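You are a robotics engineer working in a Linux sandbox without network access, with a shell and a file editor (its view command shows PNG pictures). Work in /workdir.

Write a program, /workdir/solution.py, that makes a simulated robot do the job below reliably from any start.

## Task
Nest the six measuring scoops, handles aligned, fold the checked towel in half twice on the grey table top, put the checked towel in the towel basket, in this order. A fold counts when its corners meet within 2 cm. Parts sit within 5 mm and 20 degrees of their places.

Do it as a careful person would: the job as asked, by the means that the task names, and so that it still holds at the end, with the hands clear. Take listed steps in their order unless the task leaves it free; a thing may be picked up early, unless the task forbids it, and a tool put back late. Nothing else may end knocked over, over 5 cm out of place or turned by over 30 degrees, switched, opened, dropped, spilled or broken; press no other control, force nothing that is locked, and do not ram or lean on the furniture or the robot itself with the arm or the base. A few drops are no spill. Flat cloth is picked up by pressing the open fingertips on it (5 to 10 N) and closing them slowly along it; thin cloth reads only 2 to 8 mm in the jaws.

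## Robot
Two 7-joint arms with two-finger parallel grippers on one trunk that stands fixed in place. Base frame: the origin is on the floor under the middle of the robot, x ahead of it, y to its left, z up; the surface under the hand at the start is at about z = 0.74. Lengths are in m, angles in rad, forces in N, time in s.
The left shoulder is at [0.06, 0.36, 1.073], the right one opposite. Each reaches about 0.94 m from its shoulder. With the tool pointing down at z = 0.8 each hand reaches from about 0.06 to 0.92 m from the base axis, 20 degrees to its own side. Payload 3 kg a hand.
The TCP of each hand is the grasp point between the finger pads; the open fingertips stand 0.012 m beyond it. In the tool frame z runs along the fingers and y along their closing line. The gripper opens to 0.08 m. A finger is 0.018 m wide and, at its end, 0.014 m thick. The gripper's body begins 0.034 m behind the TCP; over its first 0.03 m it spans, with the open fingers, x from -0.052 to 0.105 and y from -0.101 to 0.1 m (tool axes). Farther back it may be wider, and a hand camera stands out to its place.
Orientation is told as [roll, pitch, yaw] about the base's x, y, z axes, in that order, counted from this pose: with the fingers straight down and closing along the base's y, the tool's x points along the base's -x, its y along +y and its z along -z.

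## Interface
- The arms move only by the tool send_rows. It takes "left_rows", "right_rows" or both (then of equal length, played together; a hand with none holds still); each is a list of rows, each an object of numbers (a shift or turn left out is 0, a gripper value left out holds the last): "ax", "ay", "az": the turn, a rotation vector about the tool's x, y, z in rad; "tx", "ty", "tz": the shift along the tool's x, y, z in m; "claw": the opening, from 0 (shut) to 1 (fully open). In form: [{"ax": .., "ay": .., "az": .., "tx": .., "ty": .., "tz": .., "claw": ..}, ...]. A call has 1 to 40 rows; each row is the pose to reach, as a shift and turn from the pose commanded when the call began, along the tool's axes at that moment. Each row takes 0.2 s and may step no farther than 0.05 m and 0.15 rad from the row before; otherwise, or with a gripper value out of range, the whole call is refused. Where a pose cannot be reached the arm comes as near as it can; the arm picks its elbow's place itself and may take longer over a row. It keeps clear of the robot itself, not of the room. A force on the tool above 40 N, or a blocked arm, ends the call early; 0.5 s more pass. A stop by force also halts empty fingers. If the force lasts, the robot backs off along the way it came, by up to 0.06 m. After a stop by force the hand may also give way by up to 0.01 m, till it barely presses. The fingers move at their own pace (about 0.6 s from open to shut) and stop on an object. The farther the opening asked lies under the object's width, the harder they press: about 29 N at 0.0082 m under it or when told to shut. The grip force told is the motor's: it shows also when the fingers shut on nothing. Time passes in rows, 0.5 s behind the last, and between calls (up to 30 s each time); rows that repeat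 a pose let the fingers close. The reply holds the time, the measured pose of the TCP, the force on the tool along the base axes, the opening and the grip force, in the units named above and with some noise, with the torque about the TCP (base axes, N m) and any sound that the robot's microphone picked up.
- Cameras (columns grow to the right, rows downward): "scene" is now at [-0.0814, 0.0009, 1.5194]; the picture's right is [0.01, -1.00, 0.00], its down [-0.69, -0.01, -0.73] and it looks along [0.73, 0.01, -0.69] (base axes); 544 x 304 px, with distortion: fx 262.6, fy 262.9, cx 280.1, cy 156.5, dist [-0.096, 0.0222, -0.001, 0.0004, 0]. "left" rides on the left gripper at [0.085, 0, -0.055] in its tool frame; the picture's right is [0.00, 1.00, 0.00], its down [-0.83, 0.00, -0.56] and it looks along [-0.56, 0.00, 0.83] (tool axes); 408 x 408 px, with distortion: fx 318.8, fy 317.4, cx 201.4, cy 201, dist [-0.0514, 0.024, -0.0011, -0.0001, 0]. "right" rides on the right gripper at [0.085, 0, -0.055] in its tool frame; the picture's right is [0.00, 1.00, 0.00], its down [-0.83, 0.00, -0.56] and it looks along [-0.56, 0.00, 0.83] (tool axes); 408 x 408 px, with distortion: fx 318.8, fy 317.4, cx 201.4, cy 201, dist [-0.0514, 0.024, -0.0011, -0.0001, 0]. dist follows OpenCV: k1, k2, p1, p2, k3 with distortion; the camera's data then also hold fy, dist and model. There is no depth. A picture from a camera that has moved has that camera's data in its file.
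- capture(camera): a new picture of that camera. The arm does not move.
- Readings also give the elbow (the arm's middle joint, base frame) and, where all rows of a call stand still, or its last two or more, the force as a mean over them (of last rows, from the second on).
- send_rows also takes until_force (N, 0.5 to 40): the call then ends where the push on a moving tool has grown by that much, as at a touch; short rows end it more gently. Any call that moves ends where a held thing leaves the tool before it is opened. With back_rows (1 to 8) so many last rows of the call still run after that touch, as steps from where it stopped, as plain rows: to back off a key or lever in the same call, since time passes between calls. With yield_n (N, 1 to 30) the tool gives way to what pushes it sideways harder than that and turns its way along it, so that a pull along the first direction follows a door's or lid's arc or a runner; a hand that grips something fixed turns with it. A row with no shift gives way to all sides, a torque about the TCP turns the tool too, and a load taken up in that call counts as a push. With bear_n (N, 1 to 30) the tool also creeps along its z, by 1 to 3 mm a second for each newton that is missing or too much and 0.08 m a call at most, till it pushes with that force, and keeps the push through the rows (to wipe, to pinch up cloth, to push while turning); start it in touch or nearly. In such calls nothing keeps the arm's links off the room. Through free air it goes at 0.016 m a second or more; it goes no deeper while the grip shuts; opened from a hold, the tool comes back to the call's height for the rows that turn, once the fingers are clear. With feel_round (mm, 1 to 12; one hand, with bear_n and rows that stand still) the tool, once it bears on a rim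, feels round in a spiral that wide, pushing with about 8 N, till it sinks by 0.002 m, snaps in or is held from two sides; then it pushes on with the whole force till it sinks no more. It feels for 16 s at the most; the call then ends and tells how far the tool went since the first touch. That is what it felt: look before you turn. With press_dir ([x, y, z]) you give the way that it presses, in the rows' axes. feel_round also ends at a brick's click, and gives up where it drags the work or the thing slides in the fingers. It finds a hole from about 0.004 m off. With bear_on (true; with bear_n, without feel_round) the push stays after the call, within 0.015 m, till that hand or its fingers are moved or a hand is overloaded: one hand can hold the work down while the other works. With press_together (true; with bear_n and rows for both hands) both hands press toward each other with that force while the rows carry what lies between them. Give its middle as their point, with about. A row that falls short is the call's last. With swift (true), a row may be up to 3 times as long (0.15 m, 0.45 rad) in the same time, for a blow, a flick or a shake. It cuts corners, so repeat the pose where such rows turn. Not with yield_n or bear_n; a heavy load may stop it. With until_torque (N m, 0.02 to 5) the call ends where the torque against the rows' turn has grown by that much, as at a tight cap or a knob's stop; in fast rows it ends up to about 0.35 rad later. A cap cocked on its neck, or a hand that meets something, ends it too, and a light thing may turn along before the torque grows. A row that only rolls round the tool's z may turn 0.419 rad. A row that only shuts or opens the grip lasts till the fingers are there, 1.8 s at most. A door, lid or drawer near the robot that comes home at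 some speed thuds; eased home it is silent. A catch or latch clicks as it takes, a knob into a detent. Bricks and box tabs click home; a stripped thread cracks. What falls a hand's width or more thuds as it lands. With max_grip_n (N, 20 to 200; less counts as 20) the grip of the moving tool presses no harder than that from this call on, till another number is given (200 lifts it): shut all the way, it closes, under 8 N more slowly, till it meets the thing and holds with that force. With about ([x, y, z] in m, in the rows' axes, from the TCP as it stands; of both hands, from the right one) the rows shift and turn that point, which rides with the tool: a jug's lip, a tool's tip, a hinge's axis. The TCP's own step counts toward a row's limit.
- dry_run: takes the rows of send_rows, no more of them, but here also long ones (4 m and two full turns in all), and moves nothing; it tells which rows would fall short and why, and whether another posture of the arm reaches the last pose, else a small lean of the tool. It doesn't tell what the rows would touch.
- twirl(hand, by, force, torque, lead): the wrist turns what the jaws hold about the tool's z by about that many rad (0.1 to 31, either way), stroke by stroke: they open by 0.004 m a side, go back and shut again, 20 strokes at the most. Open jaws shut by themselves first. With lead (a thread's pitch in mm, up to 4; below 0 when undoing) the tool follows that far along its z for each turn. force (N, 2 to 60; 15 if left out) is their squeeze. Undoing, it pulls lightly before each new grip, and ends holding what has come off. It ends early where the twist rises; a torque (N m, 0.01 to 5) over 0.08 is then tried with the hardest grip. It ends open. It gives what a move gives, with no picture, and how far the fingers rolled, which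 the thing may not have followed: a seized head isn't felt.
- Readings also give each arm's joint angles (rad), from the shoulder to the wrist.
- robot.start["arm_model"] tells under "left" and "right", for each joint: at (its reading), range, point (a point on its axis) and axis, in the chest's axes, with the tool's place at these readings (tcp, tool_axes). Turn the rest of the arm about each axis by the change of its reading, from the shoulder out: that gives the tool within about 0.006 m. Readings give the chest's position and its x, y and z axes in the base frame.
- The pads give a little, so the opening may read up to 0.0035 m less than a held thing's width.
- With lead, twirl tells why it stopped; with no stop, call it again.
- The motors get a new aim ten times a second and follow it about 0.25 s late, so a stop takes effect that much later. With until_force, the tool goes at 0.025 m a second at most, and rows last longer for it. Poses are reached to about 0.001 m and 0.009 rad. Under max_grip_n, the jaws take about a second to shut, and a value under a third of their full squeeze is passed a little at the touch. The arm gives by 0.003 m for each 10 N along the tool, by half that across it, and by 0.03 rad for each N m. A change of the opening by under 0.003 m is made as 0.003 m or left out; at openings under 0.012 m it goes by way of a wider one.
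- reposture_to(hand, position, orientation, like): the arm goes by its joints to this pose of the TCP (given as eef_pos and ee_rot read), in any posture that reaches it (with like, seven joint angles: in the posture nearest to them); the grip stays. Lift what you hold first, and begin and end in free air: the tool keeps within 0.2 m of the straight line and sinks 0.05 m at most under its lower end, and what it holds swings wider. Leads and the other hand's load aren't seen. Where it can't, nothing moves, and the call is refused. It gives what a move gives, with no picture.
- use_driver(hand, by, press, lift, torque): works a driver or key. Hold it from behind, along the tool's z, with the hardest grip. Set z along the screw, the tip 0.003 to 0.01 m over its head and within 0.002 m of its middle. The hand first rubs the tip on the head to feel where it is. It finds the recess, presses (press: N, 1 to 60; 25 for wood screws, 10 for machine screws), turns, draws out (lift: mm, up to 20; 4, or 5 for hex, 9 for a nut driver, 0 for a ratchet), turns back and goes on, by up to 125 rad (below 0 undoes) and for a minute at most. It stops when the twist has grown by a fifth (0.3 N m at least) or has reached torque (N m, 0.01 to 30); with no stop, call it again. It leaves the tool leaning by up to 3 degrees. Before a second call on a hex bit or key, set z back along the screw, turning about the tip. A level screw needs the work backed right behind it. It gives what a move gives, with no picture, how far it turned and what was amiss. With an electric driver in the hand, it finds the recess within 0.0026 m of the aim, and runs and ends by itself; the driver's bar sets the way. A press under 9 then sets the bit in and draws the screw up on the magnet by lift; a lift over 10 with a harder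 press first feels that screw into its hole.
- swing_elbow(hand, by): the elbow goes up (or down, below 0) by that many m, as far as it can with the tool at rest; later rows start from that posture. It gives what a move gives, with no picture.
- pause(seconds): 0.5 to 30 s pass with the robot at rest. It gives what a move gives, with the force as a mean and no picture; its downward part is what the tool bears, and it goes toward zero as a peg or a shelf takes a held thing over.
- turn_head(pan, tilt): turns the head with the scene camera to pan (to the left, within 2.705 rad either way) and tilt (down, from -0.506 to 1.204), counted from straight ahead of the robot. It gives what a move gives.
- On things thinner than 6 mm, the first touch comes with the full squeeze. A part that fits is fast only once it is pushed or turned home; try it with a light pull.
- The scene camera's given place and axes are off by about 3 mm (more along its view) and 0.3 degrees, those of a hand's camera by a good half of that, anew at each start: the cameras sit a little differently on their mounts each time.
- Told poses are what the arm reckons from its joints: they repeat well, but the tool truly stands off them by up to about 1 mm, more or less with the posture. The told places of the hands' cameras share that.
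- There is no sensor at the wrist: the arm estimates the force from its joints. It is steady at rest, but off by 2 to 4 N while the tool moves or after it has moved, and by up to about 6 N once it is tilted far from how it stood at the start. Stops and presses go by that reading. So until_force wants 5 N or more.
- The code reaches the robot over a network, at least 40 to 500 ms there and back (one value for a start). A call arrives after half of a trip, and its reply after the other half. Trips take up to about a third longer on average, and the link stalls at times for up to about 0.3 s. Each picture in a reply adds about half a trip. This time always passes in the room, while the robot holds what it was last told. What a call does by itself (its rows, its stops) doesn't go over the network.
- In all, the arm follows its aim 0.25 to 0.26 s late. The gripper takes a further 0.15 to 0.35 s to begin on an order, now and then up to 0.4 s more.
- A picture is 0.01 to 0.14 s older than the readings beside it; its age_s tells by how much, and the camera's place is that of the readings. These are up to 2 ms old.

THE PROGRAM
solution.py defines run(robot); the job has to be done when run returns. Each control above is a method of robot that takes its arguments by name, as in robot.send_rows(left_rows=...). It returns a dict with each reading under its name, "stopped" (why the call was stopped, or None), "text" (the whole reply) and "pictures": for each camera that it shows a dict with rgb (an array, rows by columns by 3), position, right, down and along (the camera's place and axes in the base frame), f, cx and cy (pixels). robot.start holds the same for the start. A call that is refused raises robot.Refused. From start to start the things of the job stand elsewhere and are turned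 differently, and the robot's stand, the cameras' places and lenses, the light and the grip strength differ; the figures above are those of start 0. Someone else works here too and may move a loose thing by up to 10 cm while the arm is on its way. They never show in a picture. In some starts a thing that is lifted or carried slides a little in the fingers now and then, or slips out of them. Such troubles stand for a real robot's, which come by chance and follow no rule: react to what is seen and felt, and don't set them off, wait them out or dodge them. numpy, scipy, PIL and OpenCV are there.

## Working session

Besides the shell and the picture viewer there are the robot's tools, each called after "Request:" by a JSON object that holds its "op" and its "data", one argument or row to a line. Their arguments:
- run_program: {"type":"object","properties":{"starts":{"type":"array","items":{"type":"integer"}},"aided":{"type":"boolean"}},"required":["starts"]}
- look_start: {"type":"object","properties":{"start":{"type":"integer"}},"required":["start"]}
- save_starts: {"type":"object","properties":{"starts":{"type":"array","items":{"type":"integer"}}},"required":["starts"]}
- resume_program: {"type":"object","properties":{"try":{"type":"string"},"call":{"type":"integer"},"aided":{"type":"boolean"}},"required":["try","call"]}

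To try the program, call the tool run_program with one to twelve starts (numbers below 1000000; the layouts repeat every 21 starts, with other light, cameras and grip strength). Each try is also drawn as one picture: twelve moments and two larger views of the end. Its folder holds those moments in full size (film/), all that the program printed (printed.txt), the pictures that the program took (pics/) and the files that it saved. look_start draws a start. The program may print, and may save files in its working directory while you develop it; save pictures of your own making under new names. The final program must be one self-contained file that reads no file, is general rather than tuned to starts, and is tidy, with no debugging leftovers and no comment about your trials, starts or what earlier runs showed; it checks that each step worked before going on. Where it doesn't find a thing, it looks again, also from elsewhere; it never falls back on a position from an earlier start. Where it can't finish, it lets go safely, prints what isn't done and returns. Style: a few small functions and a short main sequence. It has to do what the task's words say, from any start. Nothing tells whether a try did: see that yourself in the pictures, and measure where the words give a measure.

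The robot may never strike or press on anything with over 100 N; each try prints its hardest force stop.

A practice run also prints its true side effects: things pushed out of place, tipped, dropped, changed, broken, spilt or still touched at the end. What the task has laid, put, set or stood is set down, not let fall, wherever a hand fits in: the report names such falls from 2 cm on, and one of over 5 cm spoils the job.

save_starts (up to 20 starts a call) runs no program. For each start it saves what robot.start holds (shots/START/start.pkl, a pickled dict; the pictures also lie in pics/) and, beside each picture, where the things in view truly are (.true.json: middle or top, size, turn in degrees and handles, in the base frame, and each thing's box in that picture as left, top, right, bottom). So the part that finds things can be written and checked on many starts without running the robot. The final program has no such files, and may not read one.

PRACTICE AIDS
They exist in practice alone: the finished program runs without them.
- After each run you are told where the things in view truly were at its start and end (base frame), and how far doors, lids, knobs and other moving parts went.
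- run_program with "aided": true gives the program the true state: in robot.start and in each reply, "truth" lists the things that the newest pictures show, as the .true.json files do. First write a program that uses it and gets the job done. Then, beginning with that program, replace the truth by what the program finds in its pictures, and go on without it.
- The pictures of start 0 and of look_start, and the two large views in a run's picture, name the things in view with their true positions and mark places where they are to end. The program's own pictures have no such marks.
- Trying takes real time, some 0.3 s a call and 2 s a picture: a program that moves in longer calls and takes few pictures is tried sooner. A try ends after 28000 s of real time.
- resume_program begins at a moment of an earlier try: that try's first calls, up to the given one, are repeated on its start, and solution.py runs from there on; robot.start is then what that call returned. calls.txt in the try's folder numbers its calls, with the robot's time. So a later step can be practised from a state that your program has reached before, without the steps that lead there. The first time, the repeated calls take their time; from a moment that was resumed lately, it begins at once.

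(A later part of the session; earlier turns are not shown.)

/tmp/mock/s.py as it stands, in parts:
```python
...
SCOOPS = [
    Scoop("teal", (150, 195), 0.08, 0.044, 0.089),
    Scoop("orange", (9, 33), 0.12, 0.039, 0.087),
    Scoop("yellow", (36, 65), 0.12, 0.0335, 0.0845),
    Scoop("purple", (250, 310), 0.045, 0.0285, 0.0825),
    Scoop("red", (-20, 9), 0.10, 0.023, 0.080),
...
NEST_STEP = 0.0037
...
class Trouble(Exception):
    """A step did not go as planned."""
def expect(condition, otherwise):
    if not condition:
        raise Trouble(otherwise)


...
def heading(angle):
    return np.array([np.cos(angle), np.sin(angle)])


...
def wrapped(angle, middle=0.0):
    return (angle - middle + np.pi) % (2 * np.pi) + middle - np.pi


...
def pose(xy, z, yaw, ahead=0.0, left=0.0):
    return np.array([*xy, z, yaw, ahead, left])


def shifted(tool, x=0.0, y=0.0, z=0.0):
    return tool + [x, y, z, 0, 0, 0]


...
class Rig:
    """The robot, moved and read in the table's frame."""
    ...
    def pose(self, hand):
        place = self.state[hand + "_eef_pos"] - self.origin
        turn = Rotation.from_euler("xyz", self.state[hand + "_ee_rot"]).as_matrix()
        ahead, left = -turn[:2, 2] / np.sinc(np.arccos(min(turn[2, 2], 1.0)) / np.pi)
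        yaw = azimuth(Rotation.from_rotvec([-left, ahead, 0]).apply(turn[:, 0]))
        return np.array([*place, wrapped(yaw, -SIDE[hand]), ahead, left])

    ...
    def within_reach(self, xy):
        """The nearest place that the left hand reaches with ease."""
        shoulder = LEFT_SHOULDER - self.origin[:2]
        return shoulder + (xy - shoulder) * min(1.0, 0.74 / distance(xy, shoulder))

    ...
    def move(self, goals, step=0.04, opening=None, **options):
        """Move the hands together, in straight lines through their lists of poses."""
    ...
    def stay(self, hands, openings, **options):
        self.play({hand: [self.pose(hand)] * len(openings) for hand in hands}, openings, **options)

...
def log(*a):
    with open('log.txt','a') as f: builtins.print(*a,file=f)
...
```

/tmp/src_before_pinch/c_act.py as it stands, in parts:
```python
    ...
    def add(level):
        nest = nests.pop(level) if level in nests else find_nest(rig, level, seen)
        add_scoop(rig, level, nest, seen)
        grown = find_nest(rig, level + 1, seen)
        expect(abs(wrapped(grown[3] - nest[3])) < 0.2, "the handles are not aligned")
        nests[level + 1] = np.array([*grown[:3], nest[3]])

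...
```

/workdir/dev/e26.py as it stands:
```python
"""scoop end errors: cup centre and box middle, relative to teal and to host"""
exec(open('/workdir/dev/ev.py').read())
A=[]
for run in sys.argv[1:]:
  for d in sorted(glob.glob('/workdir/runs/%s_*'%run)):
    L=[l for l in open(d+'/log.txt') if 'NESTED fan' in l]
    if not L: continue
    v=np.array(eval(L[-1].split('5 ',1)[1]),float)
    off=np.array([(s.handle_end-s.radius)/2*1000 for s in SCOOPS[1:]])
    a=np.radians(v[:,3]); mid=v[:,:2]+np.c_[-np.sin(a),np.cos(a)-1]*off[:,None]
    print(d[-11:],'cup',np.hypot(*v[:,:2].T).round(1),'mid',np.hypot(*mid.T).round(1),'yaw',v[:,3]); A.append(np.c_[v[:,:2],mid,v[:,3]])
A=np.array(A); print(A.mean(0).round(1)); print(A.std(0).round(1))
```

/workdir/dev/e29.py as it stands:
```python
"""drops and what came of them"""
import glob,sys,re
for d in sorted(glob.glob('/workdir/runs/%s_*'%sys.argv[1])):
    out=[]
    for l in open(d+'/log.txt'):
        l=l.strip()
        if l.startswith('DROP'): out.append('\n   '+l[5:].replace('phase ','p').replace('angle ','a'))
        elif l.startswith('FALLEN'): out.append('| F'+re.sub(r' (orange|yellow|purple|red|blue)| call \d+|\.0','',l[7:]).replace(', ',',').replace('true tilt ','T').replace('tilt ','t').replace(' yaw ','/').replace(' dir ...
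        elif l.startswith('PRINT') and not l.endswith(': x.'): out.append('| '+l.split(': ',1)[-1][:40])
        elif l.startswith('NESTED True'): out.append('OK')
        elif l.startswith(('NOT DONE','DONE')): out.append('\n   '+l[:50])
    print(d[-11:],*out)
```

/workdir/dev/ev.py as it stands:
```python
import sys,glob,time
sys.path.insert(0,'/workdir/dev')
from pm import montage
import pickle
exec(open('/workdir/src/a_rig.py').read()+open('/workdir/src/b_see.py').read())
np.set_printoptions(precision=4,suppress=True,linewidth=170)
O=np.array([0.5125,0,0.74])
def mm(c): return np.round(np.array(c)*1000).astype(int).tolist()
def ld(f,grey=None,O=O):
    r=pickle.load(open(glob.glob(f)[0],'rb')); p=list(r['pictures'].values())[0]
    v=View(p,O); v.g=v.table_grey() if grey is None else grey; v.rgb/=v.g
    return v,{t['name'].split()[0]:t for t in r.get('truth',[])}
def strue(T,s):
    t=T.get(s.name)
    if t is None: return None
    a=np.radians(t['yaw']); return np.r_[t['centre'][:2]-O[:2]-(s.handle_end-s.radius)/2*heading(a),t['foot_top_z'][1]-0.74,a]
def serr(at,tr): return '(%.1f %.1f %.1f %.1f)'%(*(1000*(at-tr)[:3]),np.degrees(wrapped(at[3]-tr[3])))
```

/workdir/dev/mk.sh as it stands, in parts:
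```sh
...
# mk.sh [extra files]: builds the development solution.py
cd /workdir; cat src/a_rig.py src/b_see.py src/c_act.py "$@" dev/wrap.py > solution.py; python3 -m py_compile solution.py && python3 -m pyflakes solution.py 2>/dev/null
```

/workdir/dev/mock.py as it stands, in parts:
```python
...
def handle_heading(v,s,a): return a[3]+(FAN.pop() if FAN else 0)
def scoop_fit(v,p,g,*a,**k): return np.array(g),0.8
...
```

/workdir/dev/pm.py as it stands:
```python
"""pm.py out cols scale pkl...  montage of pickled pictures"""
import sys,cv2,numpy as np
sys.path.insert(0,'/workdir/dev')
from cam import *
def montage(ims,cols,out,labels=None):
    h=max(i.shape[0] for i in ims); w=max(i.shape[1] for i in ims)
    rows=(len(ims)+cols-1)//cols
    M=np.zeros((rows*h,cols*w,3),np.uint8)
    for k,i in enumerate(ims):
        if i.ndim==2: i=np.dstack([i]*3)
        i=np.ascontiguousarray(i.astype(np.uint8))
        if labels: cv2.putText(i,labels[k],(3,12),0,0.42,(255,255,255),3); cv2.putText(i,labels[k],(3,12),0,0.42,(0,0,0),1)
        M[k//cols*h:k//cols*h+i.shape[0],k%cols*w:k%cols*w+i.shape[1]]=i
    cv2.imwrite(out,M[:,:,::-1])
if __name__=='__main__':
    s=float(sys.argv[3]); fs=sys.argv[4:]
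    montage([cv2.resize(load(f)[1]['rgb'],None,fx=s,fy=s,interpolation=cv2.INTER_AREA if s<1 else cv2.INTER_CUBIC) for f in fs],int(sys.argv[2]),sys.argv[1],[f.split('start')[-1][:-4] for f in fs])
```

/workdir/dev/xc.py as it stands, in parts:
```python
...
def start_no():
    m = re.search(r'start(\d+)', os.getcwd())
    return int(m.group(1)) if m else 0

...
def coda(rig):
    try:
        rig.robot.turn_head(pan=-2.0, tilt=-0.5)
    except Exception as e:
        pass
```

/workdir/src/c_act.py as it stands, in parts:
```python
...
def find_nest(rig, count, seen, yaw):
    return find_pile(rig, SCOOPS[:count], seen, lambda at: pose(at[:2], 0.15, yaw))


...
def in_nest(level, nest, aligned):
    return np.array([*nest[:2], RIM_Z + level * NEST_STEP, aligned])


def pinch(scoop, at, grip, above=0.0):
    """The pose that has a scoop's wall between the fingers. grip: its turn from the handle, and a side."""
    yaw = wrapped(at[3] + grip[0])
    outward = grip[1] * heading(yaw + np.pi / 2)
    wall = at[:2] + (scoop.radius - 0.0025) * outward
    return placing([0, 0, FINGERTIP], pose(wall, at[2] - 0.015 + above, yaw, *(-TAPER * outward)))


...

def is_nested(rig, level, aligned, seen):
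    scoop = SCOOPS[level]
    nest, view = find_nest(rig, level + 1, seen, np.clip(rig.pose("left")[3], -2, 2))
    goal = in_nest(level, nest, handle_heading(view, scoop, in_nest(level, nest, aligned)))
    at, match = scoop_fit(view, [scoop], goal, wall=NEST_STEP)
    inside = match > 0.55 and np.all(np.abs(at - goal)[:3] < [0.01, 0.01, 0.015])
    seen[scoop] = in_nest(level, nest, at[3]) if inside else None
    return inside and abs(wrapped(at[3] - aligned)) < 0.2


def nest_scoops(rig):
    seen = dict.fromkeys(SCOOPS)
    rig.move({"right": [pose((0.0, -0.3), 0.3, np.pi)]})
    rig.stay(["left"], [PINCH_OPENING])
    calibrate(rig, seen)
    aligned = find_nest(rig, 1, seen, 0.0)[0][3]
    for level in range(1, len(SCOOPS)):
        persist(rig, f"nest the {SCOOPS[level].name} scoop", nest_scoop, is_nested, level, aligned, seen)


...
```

Request:
{"op": "run_program", "data": {
  "starts": [4,10,20,2],
  "aided": true
}}

```text
start 4: the program ran to its end; ended at 779 s after 357 calls; force stops 0; side effects: none; picture: runs/045_start4/film.png
truly, at the start (base frame, m): orange measuring scoop middle [0.735, 0.231, 0.769], turned 90.0 degrees; yellow measuring scoop middle [0.835, 0.226, 0.769], turned 90.0 degrees; purple measuring scoop middle [0.785, 0.308, 0.769], turned -90.0 degrees; red measuring scoop middle [0.677, 0.312, 0.769], turned -90.0 degrees; blue measuring scoop middle [0.589, 0.323, 0.768], turned -90.0 degrees; checked towel middle [0.704, -0.132, 0.741], its own corners [[0.529, 0.077, 0.741], [0.556, -0.345, 0.741], [0.872, -0.335, 0.741], [0.845, 0.087, 0.742]], 100% lying open; grey table top top [0.78, -0.11, 0.74], turned -90.0 degrees; towel basket top [0.723, -0.49, 0.744], turned -90.0 degrees; door lever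 middle [0.389, 0.572, 1.021], turned to -0.0 degrees (shut 0.0, open 40.0); teal measuring scoop middle [0.625, 0.235, 0.769], turned 90.0 degrees; draining tray middle [0.723, 0.265, 0.747], turned -90.0 degrees
truly, at the end (base frame, m): orange measuring scoop middle [0.622, 0.222, 0.773], turned 92.0 degrees; yellow measuring scoop middle [0.619, 0.221, 0.777], turned 97.0 degrees; purple measuring scoop middle [0.622, 0.225, 0.781], turned 91.0 degrees; red measuring scoop middle [0.623, 0.229, 0.784], turned 91.0 degrees; blue measuring scoop middle [0.622, 0.23, 0.788], turned 89.0 degrees; checked towel middle [0.705, -0.132, 0.741], its own corners [[0.531, 0.077, 0.741], [0.556, -0.344, 0.741], [0.872, -0.335, 0.741], [0.845, 0.087, 0.742]], 100% lying open; teal measuring scoop middle [0.621, 0.223, 0.769], turned 92.0 degrees; draining tray middle [0.723, 0.265, 0.747], turned -90.0 degrees; towel basket middle [0.723, -0.49, 0.76], turned -90.0 degrees
truly, parts that move: door lever turns from 0 (shut) to 40 (open) degrees: -0 at the start, -0 to -0 on the way, -0 at the end

start 10: the program ran to its end; ended at 693 s after 328 calls; force stops 0; side effects: none; picture: runs/045_start10/film.png
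truly, at the start (base frame, m): orange measuring scoop middle [0.735, 0.231, 0.769], turned 90.0 degrees; yellow measuring scoop middle [0.835, 0.227, 0.769], turned 90.0 degrees; purple measuring scoop middle [0.785, 0.308, 0.769], turned -90.0 degrees; red measuring scoop middle [0.677, 0.312, 0.769], turned -90.0 degrees; blue measuring scoop middle [0.589, 0.323, 0.768], turned -90.0 degrees; checked towel middle [0.696, -0.115, 0.741], its own corners [[0.52, 0.094, 0.741], [0.549, -0.329, 0.741], [0.865, -0.317, 0.741], [0.836, 0.105, 0.742]], 100% lying open; grey table top top [0.78, -0.11, 0.74], turned -90.0 degrees; towel basket top [0.723, -0.49, 0.744], turned -90.0 degrees; door lever middle [0.389, 0.572, 1.021], turned to -0.0 degrees (shut 0.0, open 40.0); teal measuring scoop middle [0.625, 0.236, 0.769], turned 90.0 degrees; draining tray middle [0.723, 0.265, 0.747], turned -90.0 degrees; towel basket middle [0.723, -0.49, 0.76], turned -90.0 degrees
truly, at the end (base frame, m): orange measuring scoop middle [0.624, 0.236, 0.773], turned 87.0 degrees; yellow measuring scoop middle [0.625, 0.24, 0.777], turned 89.0 degrees; purple measuring scoop middle [0.623, 0.241, 0.781], turned 89.0 degrees; red measuring scoop middle [0.625, 0.241, 0.784], turned 89.0 degrees; blue measuring scoop middle [0.625, 0.243, 0.788], turned 90.0 degrees; checked towel middle [0.696, -0.112, 0.741], its own corners [[0.522, 0.096, 0.741], [0.549, -0.325, 0.741], [0.864, -0.313, 0.741], [0.834, 0.108, 0.742]], 100% lying open; grey table top top [0.78, -0.11, 0.74], turned -90.0 degrees; teal measuring scoop middle [0.624, 0.235, 0.769], turned 90.0 degrees; draining tray middle [0.723, 0.265, 0.747], turned -90.0 degrees; towel basket middle [0.723, -0.49, 0.76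], turned -90.0 degrees
truly, parts that move: door lever turns from 0 (shut) to 40 (open) degrees: -0 at the start, -0 to -0 on the way, -0 at the end

start 20: the program ran to its end; ended at 504 s after 284 calls; force stops 0; side effects: none; picture: runs/045_start20/film.png
truly, at the start (base frame, m): orange measuring scoop middle [0.735, 0.381, 0.769], turned 90.0 degrees; yellow measuring scoop middle [0.835, 0.376, 0.769], turned 90.0 degrees; purple measuring scoop middle [0.785, 0.458, 0.769], turned -90.0 degrees; red measuring scoop middle [0.677, 0.462, 0.769], turned -90.0 degrees; blue measuring scoop middle [0.589, 0.473, 0.768], turned -90.0 degrees; checked towel middle [0.748, 0.018, 0.741], its own corners [[0.574, 0.228, 0.741], [0.599, -0.195, 0.741], [0.916, -0.186, 0.741], [0.89, 0.237, 0.742]], 100% lying open; grey table top top [0.781, 0.04, 0.74], turned -90.0 degrees; towel basket top [0.723, -0.34, 0.744], turned -90.0 degrees; teal measuring scoop middle [0.625, 0.385, 0.769], turned 90.0 degrees; door lever middle [0.389, 0.722, 1.021], turned to -0.0 degrees (shut 0.0, open 40.0); draining tray middle [0.723, 0.415, 0.747], turned -90.0 degrees
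truly, at the end (base frame, m): orange measuring scoop middle [0.628, 0.388, 0.773], turned 82.0 degrees; yellow measuring scoop middle [0.626, 0.391, 0.777], turned 90.0 degrees; purple measuring scoop middle [0.624, 0.393, 0.781], turned 91.0 degrees; red measuring scoop middle [0.627, 0.395, 0.784], turned 85.0 degrees; blue measuring scoop middle [0.623, 0.395, 0.788], turned 90.0 degrees; checked towel middle [0.748, 0.018, 0.741], its own corners [[0.573, 0.227, 0.741], [0.599, -0.195, 0.741], [0.916, -0.186, 0.741], [0.889, 0.237, 0.742]], 100% lying open; teal measuring scoop middle [0.624, 0.386, 0.769], turned 90.0 degrees; draining tray middle [0.723, 0.415, 0.747], turned -90.0 degrees; towel basket middle [0.723, -0.34, 0.76], turned -90.0 degrees
truly, parts that move: door lever turns from 0 (shut) to 40 (open) degrees: -0 at the start, -0 to -0 on the way, -0 at the end

start 2: the program ran to its end; ended at 219 s after 139 calls; force stops 0; side effects: none; picture: runs/045_start2/film.png
truly, at the start (base frame, m): orange measuring scoop middle [0.735, 0.231, 0.769], turned 90.0 degrees; yellow measuring scoop middle [0.835, 0.226, 0.769], turned 90.0 degrees; purple measuring scoop middle [0.785, 0.308, 0.769], turned -90.0 degrees; red measuring scoop middle [0.677, 0.312, 0.769], turned -90.0 degrees; blue measuring scoop middle [0.589, 0.323, 0.768], turned -90.0 degrees; checked towel middle [0.782, -0.121, 0.741], its own corners [[0.616, 0.095, 0.741], [0.626, -0.328, 0.741], [0.942, -0.331, 0.741], [0.932, 0.092, 0.742]], 100% lying open; grey table top top [0.78, -0.11, 0.74], turned -90.0 degrees; towel basket top [0.723, -0.49, 0.744], turned -90.0 degrees; teal measuring scoop middle [0.625, 0.235, 0.769], turned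 90.0 degrees; draining tray middle [0.723, 0.265, 0.747], turned -90.0 degrees; door lever middle [0.389, 0.572, 1.021], turned to -0.0 degrees (shut 0.0, open 40.0)
truly, at the end (base frame, m): orange measuring scoop middle [0.623, 0.238, 0.773], turned 90.0 degrees; yellow measuring scoop middle [0.622, 0.24, 0.777], turned 91.0 degrees; purple measuring scoop middle [0.644, 0.24, 0.826], turned 92.0 degrees; red measuring scoop middle [0.67, 0.319, 0.769], turned -105.0 degrees; blue measuring scoop middle [0.589, 0.323, 0.768], turned -90.0 degrees; teal measuring scoop middle [0.622, 0.237, 0.769], turned 91.0 degrees; draining tray middle [0.723, 0.265, 0.747], turned -90.0 degrees; towel basket middle [0.723, -0.49, 0.76], turned -90.0 degrees
truly, parts that move: door lever turns from 0 (shut) to 40 (open) degrees: -0 at the start, -0 to -0 on the way, -0 at the end
not done the teal scoop is nowhere to be seen
```

```bash
cd /workdir; python3 dev/e29.py 045; tail -22 runs/045_start2/log.txt | cut -c1-200; ls runs/045_start2/*.pkl | tail -12
```

```text
045_start10 
   orange p1.54 a0.37 | F10 [237,208,42] t87/59 d-29 e[1,0,0] T88/58 | F13 [159,-9,38] t88/143 d54 e[1,1,-1] T87/142 | F16 [147,-13,25] t0/122 d-109 e[1,1,-1] T0/121 OK 
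   yellow p1.53 a0.37 | F25 [204,241,37] t87/108 d18 e[1,1,0] T88/107 | F28 [159,-8,33] t88/143 d54 e[1,1,0] T87/142 | F31 [163,-5,25] t0/110 d-95 e[1,0,-1] T0/109 OK 
   purple p1.12 a0.26 | F41 [297,342,27] t1/87 d-164 e[1,1,-2] T0/86 OK 
   red p0.02 a0.29 | F50 [204,314,25] t88/-67 d22 e[1,0,-1] T88/-67 | F53 [153,-5,21] t84/-38 d51 e[1,0,-1] T87/-38 | F56 [157,-14,24] t0/-24 d38 e[2,1,-2] T0/-25 OK 
   blue p1.79 a0.21 | F65 [116,250,93] t2/92 d42 e[0,0,-1] T0/92 OK 
   DONE nest_scoops call 327 t=689  w 0.0203 0.0799
/045_start2 
   orange p1.54 a0.45 | F10 [193,211,27] t1/73 d115 e[-1,0,-2] T0/74 OK 
   yellow p1.38 a0.27 | F19 [199,206,28] t3/97 d151 e[0,0,-2] T0/98 OK 
   purple p2.00 a0.41 
   NOT DONE the teal scoop is nowhere to be seen
045_start20 
   orange p1.61 a0.11 | F10 [193,339,43] t50/28 d-22 e[1,0,-4] T50/28 | F13 [141,116,22] t0/88 d-168 e[2,-1,-4] T0/88 OK 
   yellow p0.52 a0.03 | F22 [304,350,26] t0/90 d9 e[2,0,-3] T0/90 OK 
   purple p0.90 a0.23 | F31 [334,506,27] t85/94 d6 e[3,0,-6] T88/94 | the left hand cannot reach its place. | F36 [333,503,24] t1/93 d-135 e[2,0,-4] T0/93 OK 
   red p1.59 a0.38 | F45 [256,464,23] t88/153 d63 e[2,0,-2] T88/153 | F48 [158,143,21] t1/117 d-128 e[2,1,-5] T0/117 OK 
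   blue p1.57 a0.34 | F57 [116,424,89] t1/116 d24 e[1,0,-4] T1/116 OK 
   DONE nest_scoops call 283 t=501  w 0.0204 0.08
/045_start4 
   orange p1.72 a0.40 | F10 [219,197,42] t87/57 d-32 e[0,0,1] T88/57 | F13 [160,-11,38] t88/144 d55 e[-1,0,1] T87/144 | F16 [165,-4,26] t0/118 d-103 e[0,0,0] T0/118 OK 
   yellow p1.70 a0.26 | F25 [219,253,37] t88/107 d17 e[0,0,1] T88/106 | F28 [157,-10,34] t88/144 d55 e[0,-1,1] T87/143 | F31 [161,-4,27] t0/111 d57 e[0,-1,0] T0/111 OK 
   purple p0.15 a0.18 | F40 [233,284,31] t90/-63 d-153 e[1,-1,0] T88/-64 | F43 [158,-8,24] t1/111 d-92 e[0,0,-1] T0/111 OK 
   red p1.29 a0.01 | F52 [150,308,29] t0/92 d98 e[0,0,0] T0/92 OK 
   blue p1.67 a0.32 | F61 [138,346,29] t178/-99 d-85 e[0,-1,1] T180/-99 | F64 [160,-31,18] t89/-69 d20 e[-1,0,1] T87/-69 | F67 [160,-11,19] t86/-36 d54 e[0,-1,1] T87/-36 | F70 [157,-15,25] t1/-30 d-121 e[0,-1,0] T0/-31 OK 
   DONE nest_scoops call 356 t=776  w 0.0203 0.08
PRINT Trying to nest the yellow scoop: x.
    fit 15 find_nest teal [109, 215, 51] 87 q0.73 err [-1, 0, -3] -4 tilt 0
    fit 15 is_nested yellow [106, 222, 68] -20 q0.00 err [-94, 15, 14] -118 tilt 0
  NESTED False 2 [(1, -1, 4, -1), (90, -8, 0, 7)]
  FALLEN 19 yellow [199, 206, 28] tilt 3 yaw 97 dir 151 err [0, 0, -2] true tilt 0 yaw 98.0 call 80
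    fit 20 add_scoop yellow [198, 206, 54] 98 q0.78 err [-2, -1, 0] 0 tilt 0
    fit 21 insert teal [109, 215, 52] 89 q0.81 err [-1, 0, -2] -2 tilt 0
    fit 21 insert yellow [109, 215, 120] 91 q0.75 err [0, 1, -2] -1 tilt 0
    fit 22 find_nest teal [110, 214, 50] 89 q0.80 err [0, 0, -4] -2 tilt 0
    fit 22 is_nested yellow [108, 215, 62] 91 q0.97 err [-2, 0, 0] 0 tilt 0
  NESTED True 2 [(1, -1, 4, -1), (0, 0, 8, 0)]
    fit 23 add_scoop purple [273, 334, 51] -90 q0.73 err [0, -1, -2] -0 tilt 0
DROP purple phase 2.00 angle 0.41
PRINT Trying to nest the purple scoop: x.
    fit 24 find_nest teal [142, 256, 60] -147 q0.53 err [32, 42, 6] 122 tilt 0
    fit 25 find_nest teal [126, 237, 58] 92 q0.53 err [16, 22, 4] 1 tilt 0
    fit 26 find_nest teal [135, 247, 57] 94 q0.48 err [25, 32, 3] 3 tilt 0
    fit 28 find_nest teal [108, 215, 51] 111 q0.51 err [-2, 1, -3] 20 tilt 0
    fit 29 find_nest teal [143, 256, 60] -149 q0.56 err [33, 42, 6] 120 tilt 0
    fit 30 find_nest teal [125, 236, 58] 91 q0.55 err [15, 22, 4] -0 tilt 0
    fit 33 find_nest teal [146, 259, 58] -151 q0.47 err [37, 45, 4] 118 tilt 0
NOT DONE the teal scoop is nowhere to be seen
runs/045_start2/v22_l_find_pile.pkl
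runs/045_start2/v23_l_find_pile.pkl
runs/045_start2/v24_l_find_pile.pkl
runs/045_start2/v25_l_find_pile.pkl
runs/045_start2/v26_l_find_pile.pkl
runs/045_start2/v27_l_sightings.pkl
runs/045_start2/v28_l_find_pile.pkl
runs/045_start2/v29_l_find_pile.pkl
runs/045_start2/v30_l_find_pile.pkl
runs/045_start2/v31_l_sightings.pkl
runs/045_start2/v32_l_sightings.pkl
runs/045_start2/v33_l_find_pile.pkl
```

```bash
cd /workdir; python3 dev/pm.py /tmp/a.png 3 1 runs/045_start2/v24*.pkl runs/045_start2/v25*.pkl runs/045_start2/v28*.pkl
```

```text
(no output)
```

View /tmp/a.png

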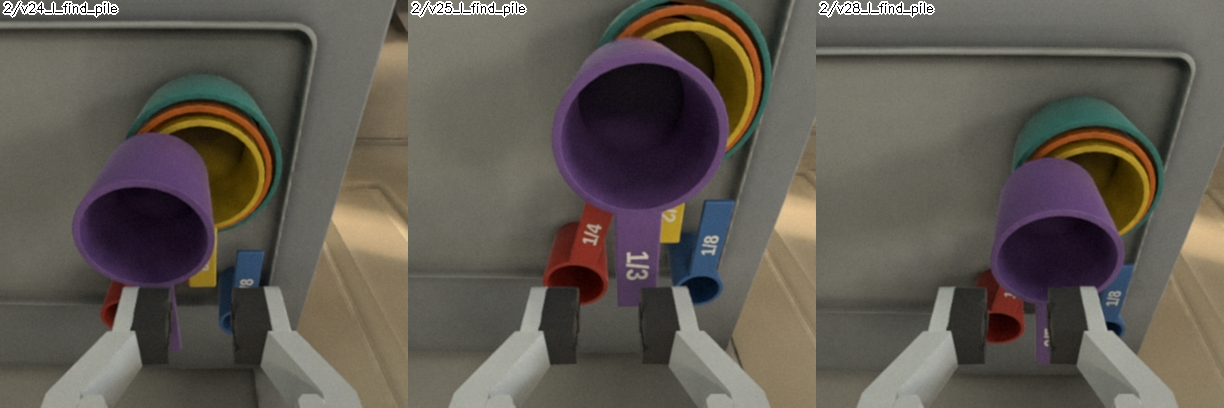

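```bash
cd /workdir; python3 - <<'E'
p='src/c_act.py'; s=open(p).read()
old=s[s.index('def is_nested'):s.index('def nest_scoops')]
new='''def is_nested(rig, level, aligned, seen):
    scoop, last = SCOOPS[level], seen[SCOOPS[0]]
    try:
        nest, view = find_nest(rig, level + 1, seen, np.clip(rig.pose("left")[3], -2, 2))
    except Trouble:  # the scoop may be perched on the nest and hide its outline
        expect(last is not None, "the nest is nowhere to be seen")
        seen.update({SCOOPS[0]: last, scoop: None})
        return False
    goal = in_nest(level, nest, handle_heading(view, scoop, in_nest(level, nest, aligned)))
    at, match = scoop_fit(view, [scoop], goal, wall=NEST_STEP)
    inside = match > 0.55 and np.all(np.abs(at - goal)[:3] < [0.01, 0.01, 0.015])
    seen[scoop] = in_nest(level, nest, at[3]) if inside else None
    return inside and abs(wrapped(at[3] - aligned)) < 0.2


'''
s=s.replace(old,new)
open(p,'w').write(s)
E
dev/mk.sh; python3 dev/mock.py | tail -5
cat > dev/x9.py <<'E'

# induced drops over the nest (practice only)
_insert = insert
DROPPED = set()
def insert(rig, level, grip, aligned, seen):
    if level in DROPPED:
        return _insert(rig, level, grip, aligned, seen)
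    DROPPED.add(level)
    rng = np.random.default_rng(start_no() * 10 + level + 1000)
    scoop = SCOOPS[level]
    over = lambda place: pinch(scoop, in_nest(level, place, aligned), grip, 0.06)
    turn = over(rig.within_reach(seen[scoop][:2])); up = shifted(rig.pose("left"), z=turn[2] - rig.pose("left")[2]); end = over(seen[SCOOPS[0]])
    phase = rng.uniform(0.006, 0.025); a = rng.uniform(-np.pi, np.pi)
    last = shifted(end, *(phase * heading(a)))
    rig.move({"left": [up, turn, last]}, 0.03)
    rig.stay(["left"], [0.014])
    log('DROP', scoop.name, 'phase %.3f angle %.2f' % (phase, a))
    raise Trouble("x")
def run(robot):
    global print
    print = lambda *a: log('PRINT', *a)
    rig = Rig(robot); rig.origin[0] = 0.5125
    try:
        nest_scoops(rig)
    except Trouble as e:
        builtins.print('not done', e); log('NOT DONE', e)
    coda(rig)
E
dev/mk.sh dev/xc.py dev/x9.py
```

```text
ok 212 calls 442.69999999999993 s
```

Request:
{"op": "run_program", "data": {
  "starts": [2,3,7,9],
  "aided": true
}}

```text
start 2: the program ran to its end; ended at 363 s after 174 calls; force stops 0; side effects: none; picture: runs/046_start2/film.png
truly, at the start (base frame, m): orange measuring scoop middle [0.735, 0.231, 0.769], turned 90.0 degrees; yellow measuring scoop middle [0.835, 0.226, 0.769], turned 90.0 degrees; purple measuring scoop middle [0.785, 0.308, 0.769], turned -90.0 degrees; red measuring scoop middle [0.677, 0.312, 0.769], turned -90.0 degrees; blue measuring scoop middle [0.589, 0.323, 0.768], turned -90.0 degrees; checked towel middle [0.782, -0.121, 0.741], its own corners [[0.616, 0.095, 0.741], [0.626, -0.328, 0.741], [0.942, -0.331, 0.741], [0.932, 0.092, 0.742]], 100% lying open; grey table top top [0.78, -0.11, 0.74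], turned -90.0 degrees; towel basket top [0.723, -0.49, 0.744], turned -90.0 degrees; teal measuring scoop middle [0.625, 0.235, 0.769], turned 90.0 degrees; draining tray middle [0.723, 0.265, 0.747], turned -90.0 degrees; door lever middle [0.389, 0.572, 1.021], turned to -0.0 degrees (shut 0.0, open 40.0)
truly, at the end (base frame, m): orange measuring scoop middle [0.625, 0.24, 0.773], turned 88.0 degrees; yellow measuring scoop middle [0.625, 0.244, 0.777], turned 88.0 degrees; purple measuring scoop middle [0.624, 0.246, 0.781], turned 90.0 degrees; red measuring scoop middle [0.624, 0.245, 0.784], turned 90.0 degrees; blue measuring scoop middle [0.623, 0.244, 0.788], turned 90.0 degrees; checked towel middle [0.782, -0.121, 0.741], its own corners [[0.615, 0.094, 0.741], [0.626, -0.328, 0.741], [0.942, -0.331, 0.741], [0.931, 0.092, 0.742]], 100% lying open; teal measuring scoop middle [0.625, 0.236, 0.769], turned 88.0 degrees; draining tray middle [0.723, 0.265, 0.747], turned -90.0 degrees; towel basket middle [0.723, -0.49, 0.76], turned -90.0 degrees
truly, parts that move: door lever turns from 0 (shut) to 40 (open) degrees: -0 at the start, -0 to -0 on the way, -0 at the end

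start 3: the program ran to its end; ended at 266 s after 157 calls; force stops 0; side effects: none; picture: runs/046_start3/film.png
truly, at the start (base frame, m): orange measuring scoop middle [0.735, 0.281, 0.769], turned 90.0 degrees; yellow measuring scoop middle [0.835, 0.276, 0.769], turned 90.0 degrees; purple measuring scoop middle [0.785, 0.358, 0.769], turned -90.0 degrees; red measuring scoop middle [0.677, 0.362, 0.769], turned -90.0 degrees; blue measuring scoop middle [0.589, 0.373, 0.768], turned -90.0 degrees; checked towel middle [0.726, -0.04, 0.741], its own corners [[0.548, 0.167, 0.741], [0.581, -0.255, 0.741], [0.897, -0.241, 0.741], [0.864, 0.181, 0.742]], 100% lying open; grey table top top [0.78, -0.06, 0.74], turned -90.0 degrees; towel basket top [0.723, -0.44, 0.744], turned -90.0 degrees; teal measuring scoop middle [0.625, 0.285, 0.769], turned 90.0 degrees; door lever middle [0.389, 0.622, 1.021], turned to -0.0 degrees (shut 0.0, open 40.0); draining tray middle [0.723, 0.315, 0.747], turned -90.0 degrees
truly, at the end (base frame, m): orange measuring scoop middle [0.617, 0.277, 0.773], turned 87.0 degrees; yellow measuring scoop middle [0.616, 0.278, 0.777], turned 89.0 degrees; purple measuring scoop middle [0.617, 0.282, 0.781], turned 87.0 degrees; red measuring scoop middle [0.617, 0.287, 0.784], turned 87.0 degrees; blue measuring scoop middle [0.614, 0.288, 0.788], turned 89.0 degrees; checked towel middle [0.726, -0.04, 0.741], its own corners [[0.548, 0.167, 0.741], [0.581, -0.255, 0.741], [0.897, -0.241, 0.741], [0.864, 0.181, 0.742]], 100% lying open; teal measuring scoop middle [0.617, 0.274, 0.769], turned 90.0 degrees; draining tray middle [0.723, 0.315, 0.747], turned -90.0 degrees; towel basket middle [0.723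, -0.44, 0.76], turned -90.0 degrees
truly, parts that move: door lever turns from 0 (shut) to 40 (open) degrees: -0 at the start, -0 to -0 on the way, -0 at the end

start 7: the program ran to its end; ended at 212 s after 144 calls; force stops 0; side effects: cups on the floor; picture: runs/046_start7/film.png
truly, at the start (base frame, m): orange measuring scoop middle [0.735, 0.381, 0.769], turned 90.0 degrees; yellow measuring scoop middle [0.835, 0.377, 0.769], turned 90.0 degrees; purple measuring scoop middle [0.785, 0.458, 0.769], turned -90.0 degrees; red measuring scoop middle [0.677, 0.462, 0.769], turned -90.0 degrees; blue measuring scoop middle [0.589, 0.473, 0.768], turned -90.0 degrees; checked towel middle [0.706, 0.058, 0.741], its own corners [[0.524, 0.261, 0.741], [0.566, -0.16, 0.741], [0.881, -0.139, 0.741], [0.839, 0.282, 0.742]], 100% lying open; grey table top top [0.78, 0.04, 0.74], turned -90.0 degrees; towel basket top [0.723, -0.34, 0.744], turned -90.0 degrees; teal measuring scoop middle [0.625, 0.386, 0.769], turned 90.0 degrees; towel basket middle [0.723, -0.34, 0.76], turned -90.0 degrees; door lever middle [0.389, 0.722, 1.021], turned to -0.0 degrees (shut 0.0, open 40.0); draining tray middle [0.723, 0.415, 0.747], turned -90.0 degrees
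truly, at the end (base frame, m): orange measuring scoop middle [0.624, 0.389, 0.773], turned 90.0 degrees; yellow measuring scoop middle [0.624, 0.393, 0.777], turned 89.0 degrees; purple measuring scoop middle [0.629, 0.393, 0.781], turned 81.0 degrees; red measuring scoop middle [0.625, 0.394, 0.784], turned 91.0 degrees; checked towel middle [0.706, 0.058, 0.741], its own corners [[0.524, 0.261, 0.741], [0.566, -0.16, 0.741], [0.881, -0.139, 0.741], [0.839, 0.282, 0.742]], 100% lying open; teal measuring scoop middle [0.625, 0.386, 0.769], turned 89.0 degrees; draining tray middle [0.723, 0.415, 0.747], turned -90.0 degrees; towel basket middle [0.723, -0.34, 0.76], turned -90.0 degrees
truly, parts that move: door lever turns from 0 (shut) to 40 (open) degrees: -0 at the start, -0 to -0 on the way, -0 at the end
not done could not nest the blue scoop

start 9: the program ran to its end; ended at 234 s after 150 calls; force stops 0; side effects: none; picture: runs/046_start9/film.png
truly, at the start (base frame, m): orange measuring scoop middle [0.735, 0.331, 0.769], turned 90.0 degrees; yellow measuring scoop middle [0.835, 0.326, 0.769], turned 90.0 degrees; purple measuring scoop middle [0.785, 0.408, 0.769], turned -90.0 degrees; red measuring scoop middle [0.677, 0.412, 0.769], turned -90.0 degrees; blue measuring scoop middle [0.589, 0.423, 0.768], turned -90.0 degrees; checked towel middle [0.691, 0.009, 0.741], its own corners [[0.515, 0.217, 0.741], [0.544, -0.205, 0.741], [0.86, -0.193, 0.741], [0.831, 0.229, 0.742]], 100% lying open; grey table top top [0.78, -0.01, 0.74], turned -90.0 degrees; towel basket top [0.723, -0.39, 0.744], turned -90.0 degrees; door lever middle [0.389, 0.672, 1.021], turned to -0.0 degrees (shut 0.0, open 40.0); teal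 measuring scoop middle [0.625, 0.335, 0.769], turned 90.0 degrees; draining tray middle [0.723, 0.365, 0.747], turned -90.0 degrees; towel basket middle [0.723, -0.39, 0.76], turned -90.0 degrees
truly, at the end (base frame, m): orange measuring scoop middle [0.624, 0.336, 0.773], turned 88.0 degrees; yellow measuring scoop middle [0.621, 0.336, 0.777], turned 94.0 degrees; purple measuring scoop middle [0.627, 0.34, 0.781], turned 85.0 degrees; red measuring scoop middle [0.624, 0.343, 0.784], turned 89.0 degrees; blue measuring scoop middle [0.625, 0.344, 0.788], turned 89.0 degrees; checked towel middle [0.691, 0.009, 0.741], its own corners [[0.515, 0.217, 0.741], [0.544, -0.205, 0.741], [0.86, -0.193, 0.741], [0.831, 0.229, 0.742]], 100% lying open; teal measuring scoop middle [0.626, 0.334, 0.769], turned 90.0 degrees; draining tray middle [0.723, 0.365, 0.747], turned -90.0 degrees; towel basket middle [0.723, -0.39, 0.76], turned -90.0 degrees
truly, parts that move: door lever turns from 0 (shut) to 40 (open) degrees: -0 at the start, -0 to -0 on the way, -0 at the end
```

```bash
cd /workdir; python3 dev/e29.py 046; python3 dev/e26.py 041 | tail -30
```

```text
/046_start2 
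   orange p0.013 a-2.63 OK 
   yellow p0.006 a2.63 OK 
   purple p0.012 a2.55 | turned handle from 24 OK 
   red p0.012 a-1.52 OK 
   blue p0.022 a0.81 | F19 [189,281,25] t179/110 d45 e[-1,0,-3] T180/110 | F22 [151,-2,15] t87/123 d33 e[-1,-1,-4] T88/123 | F25 [163,-13,16] t87/147 d57 e[-2,0,-2] T87/146 | F28 [152,-7,22] t1/110 d95 e[-1,0,-3] T1/110 OK 
   DONE nest_scoops call 173 t=360  w 0.0201 0.08
/046_start3 
   orange p0.019 a2.83 | turned handle from -22 OK 
   yellow p0.023 a-1.67 | F13 [105,225,82] t1/90 d27 e[0,0,-1] T0/90 OK 
   purple p0.022 a2.34 | F22 [90,265,85] t0/88 d115 e[0,-1,-1] T0/88 OK 
   red p0.025 a-2.13 OK 
   blue p0.012 a-0.75 OK 
   DONE nest_scoops call 156 t=263  w 0.0201 0.0801
/046_start7 
   orange p0.011 a2.35 OK 
   yellow p0.016 a1.15 OK 
   purple p0.012 a2.67 OK 
   red p0.025 a-0.91 | F16 [127,341,90] t1/89 d-117 e[-1,-1,0] T0/89 OK 
   blue p0.021 a2.97 | the blue scoop is nowhere to be seen. | the blue scoop is nowhere to be seen. | the blue scoop is nowhere to be seen. 
   NOT DONE could not nest the blue scoop
/046_start9 
   orange p0.007 a-2.17 OK 
   yellow p0.006 a-0.72 OK 
   purple p0.020 a0.25 | F20 [135,319,89] t1/90 d-4 e[0,2,3] T0/90 OK 
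   red p0.020 a-1.77 | turned handle from 19 OK 
   blue p0.015 a-1.26 | turned handle from 13 OK 
   DONE nest_scoops call 149 t=231  w 0.02 0.08
041_start21 cup [1.4 1.4 1.  1.  1. ] mid [1.2 1.8 1.5 1.4 1.1] yaw [ 1. -1. -1.  2.  1.]
041_start22 cup [1.  1.  1.  1.  1.4] mid [1.6 2.3 1.1 1.  1.1] yaw [-3. -3.  1.  0.  1.]
041_start25 cup [1.  1.  1.4 1.  2.2] mid [1.  1.  1.4 1.  2.2] yaw [0. 0. 0. 0. 0.]
041_start30 cup [1.  0.  1.  1.4 0. ] mid [1.  0.9 1.  1.4 2.6] yaw [ 0. -2.  0.  0.  5.]
041_start33 cup [2. 0. 1. 1. 1.] mid [2.2 1.3 1.5 1.4 1.5] yaw [-2.  3. -1.  2. -1.]
041_start34 cup [1.  0.  1.4 0.  1.4] mid [2.3 0.4 3.1 0.  1.1] yaw [-3. -1. -4.  0.  1.]
041_start36 cup [2.2 0.  0.  0.  2.2] mid [4.  0.9 0.9 0.5 2.1] yaw [6. 2. 2. 1. 1.]
041_start37 cup [1.  1.  1.4 1.  0. ] mid [0.7 1.  1.4 1.1 0. ] yaw [4. 0. 0. 1. 0.]
041_start39 cup [1.  0.  2.2 1.  1.4] mid [1.  0.4 2.5 1.5 1.1] yaw [ 0. -1.  1.  1.  1.]
041_start40 cup [1.  1.4 1.4 1.  1. ] mid [1.6 1.8 1.1 3.  1.9] yaw [ 3.  1.  1. -4.  3.]
[[ 0.2  0.8 -0.1  0.8  0.6]
 [ 0.2  0.3  0.3  0.3 -0.2]
 [ 0.5 -0.6  0.5 -0.6 -0.1]
 [-0.1  0.4 -0.2  0.4  0.3]
 [ 0.6 -0.9 -0.  -0.9  1.2]]
[[0.6 0.9 1.5 0.9 2.8]
 [0.6 0.5 1.2 0.5 1.7]
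 [0.7 0.8 1.2 0.8 1.6]
 [0.5 0.7 1.2 0.7 1.6]
 [0.5 0.7 1.2 0.7 1.6]]
```

```bash
cd /workdir; sed -i 's/return inside and abs(wrapped(at\[3\] - aligned)) < 0.2$/return inside and abs(wrapped(at[3] - aligned)) < 0.14/' src/c_act.py; grep -n "< 0.14" src/c_act.py; ls runs/041_start21 | head -20; ls runs/041_start21/film; cat dev/tl.py; cat dev/e26.py; cat src/a_rig.py src/b_see.py src/c_act.py > /tmp/final.py; awk 'length>110 {print FILENAME": "FNR": "length}' /tmp/final.py; python3 -m pyflakes /tmp/final.py; python3 -m pycodestyle --max-line-length=120 /tmp/final.py 2>&1 | head
```

```text
251:    return inside and abs(wrapped(at[3] - aligned)) < 0.14
arm.txt
calls.txt
film
film.png
log.txt
pics
printed.txt
solution.py
v01_r_survey.pkl
v02_l_find_pile.pkl
v03_l_find_pile.pkl
v04_l_find_pile.pkl
v05_l_find_pile.pkl
v06_l_find_pile.pkl
v07_l_find_pile.pkl
v08_l_find_pile.pkl
v09_l_find_pile.pkl
v10_l_find_pile.pkl
v11_l_find_pile.pkl
v12_l_find_pile.pkl
00_0s.png
01_23s.png
02_40s.png
03_64s.png
04_94s.png
05_113s.png
06_146s.png
07_171s.png
08_224s.png
09_280s.png
10_332s.png
11_405s.png
"""tl.py run : towel errors by stage from the logs (corners relative to c2)"""
import sys,re,glob,numpy as np
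for d in sorted(glob.glob('/workdir/runs/%s_start*'%sys.argv[1]),key=lambda s:int(s.split('start')[1])):
    out=[];stage=None;last=None;w=[]
    try: L=open(d+'/log.txt').read().splitlines()
    except: continue
    def sp(c): return int(round(np.linalg.norm(c[:,None]-c[None],axis=-1).max()))
    for l in L:
        if l.startswith('PRINT'): out.append(l[6:90])
        if l.startswith('DONE'): 
            n=l.split()[1]
            if n in('fold_first','fold_second','lay_in_basket'): stage=n
            if n=='grip_flap': w.append(l.split(' w ')[1])
        m=re.search(r'towel_in .* true (\[\[.*\]\])',l)
        if m:
            c=np.array(eval(m.group(1))); last=c
            if stage=='fold_first': out.append('F1 %s %s'%((c[0]-c[3])[:2].tolist(),(c[1]-c[2])[:2].tolist()))
            if stage=='fold_second': out.append('F2 %d %s'%(sp(c),(c-c[2])[[0,1,3],:2].tolist()))
            if stage=='lay_in_basket': out.append('END %d %s'%(sp(c),(c-c[2])[[0,1,3]].tolist()))
            stage=None
    print(d.split('start')[1],' | '.join(out).replace(', ',','))
"""scoop end errors: cup centre and box middle, relative to teal and to host"""
exec(open('/workdir/dev/ev.py').read())
A=[]
for run in sys.argv[1:]:
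  for d in sorted(glob.glob('/workdir/runs/%s_*'%run)):
    L=[l for l in open(d+'/log.txt') if 'NESTED fan' in l]
    if not L: continue
    v=np.array(eval(L[-1].split('5 ',1)[1]),float)
    off=np.array([(s.handle_end-s.radius)/2*1000 for s in SCOOPS[1:]])
    a=np.radians(v[:,3]); mid=v[:,:2]+np.c_[-np.sin(a),np.cos(a)-1]*off[:,None]
    print(d[-11:],'cup',np.hypot(*v[:,:2].T).round(1),'mid',np.hypot(*mid.T).round(1),'yaw',v[:,3]); A.append(np.c_[v[:,:2],mid,v[:,3]])
A=np.array(A); print(A.mean(0).round(1)); print(A.std(0).round(1))
/tmp/final.py: 342: 115
/tmp/final.py: 557: 111
/tmp/final.py: 705: 113
/tmp/final.py: 822: 116
/tmp/final.py: 909: 117
python3.13: No module named pycodestyle
python3.13: No module named pyflakes
```

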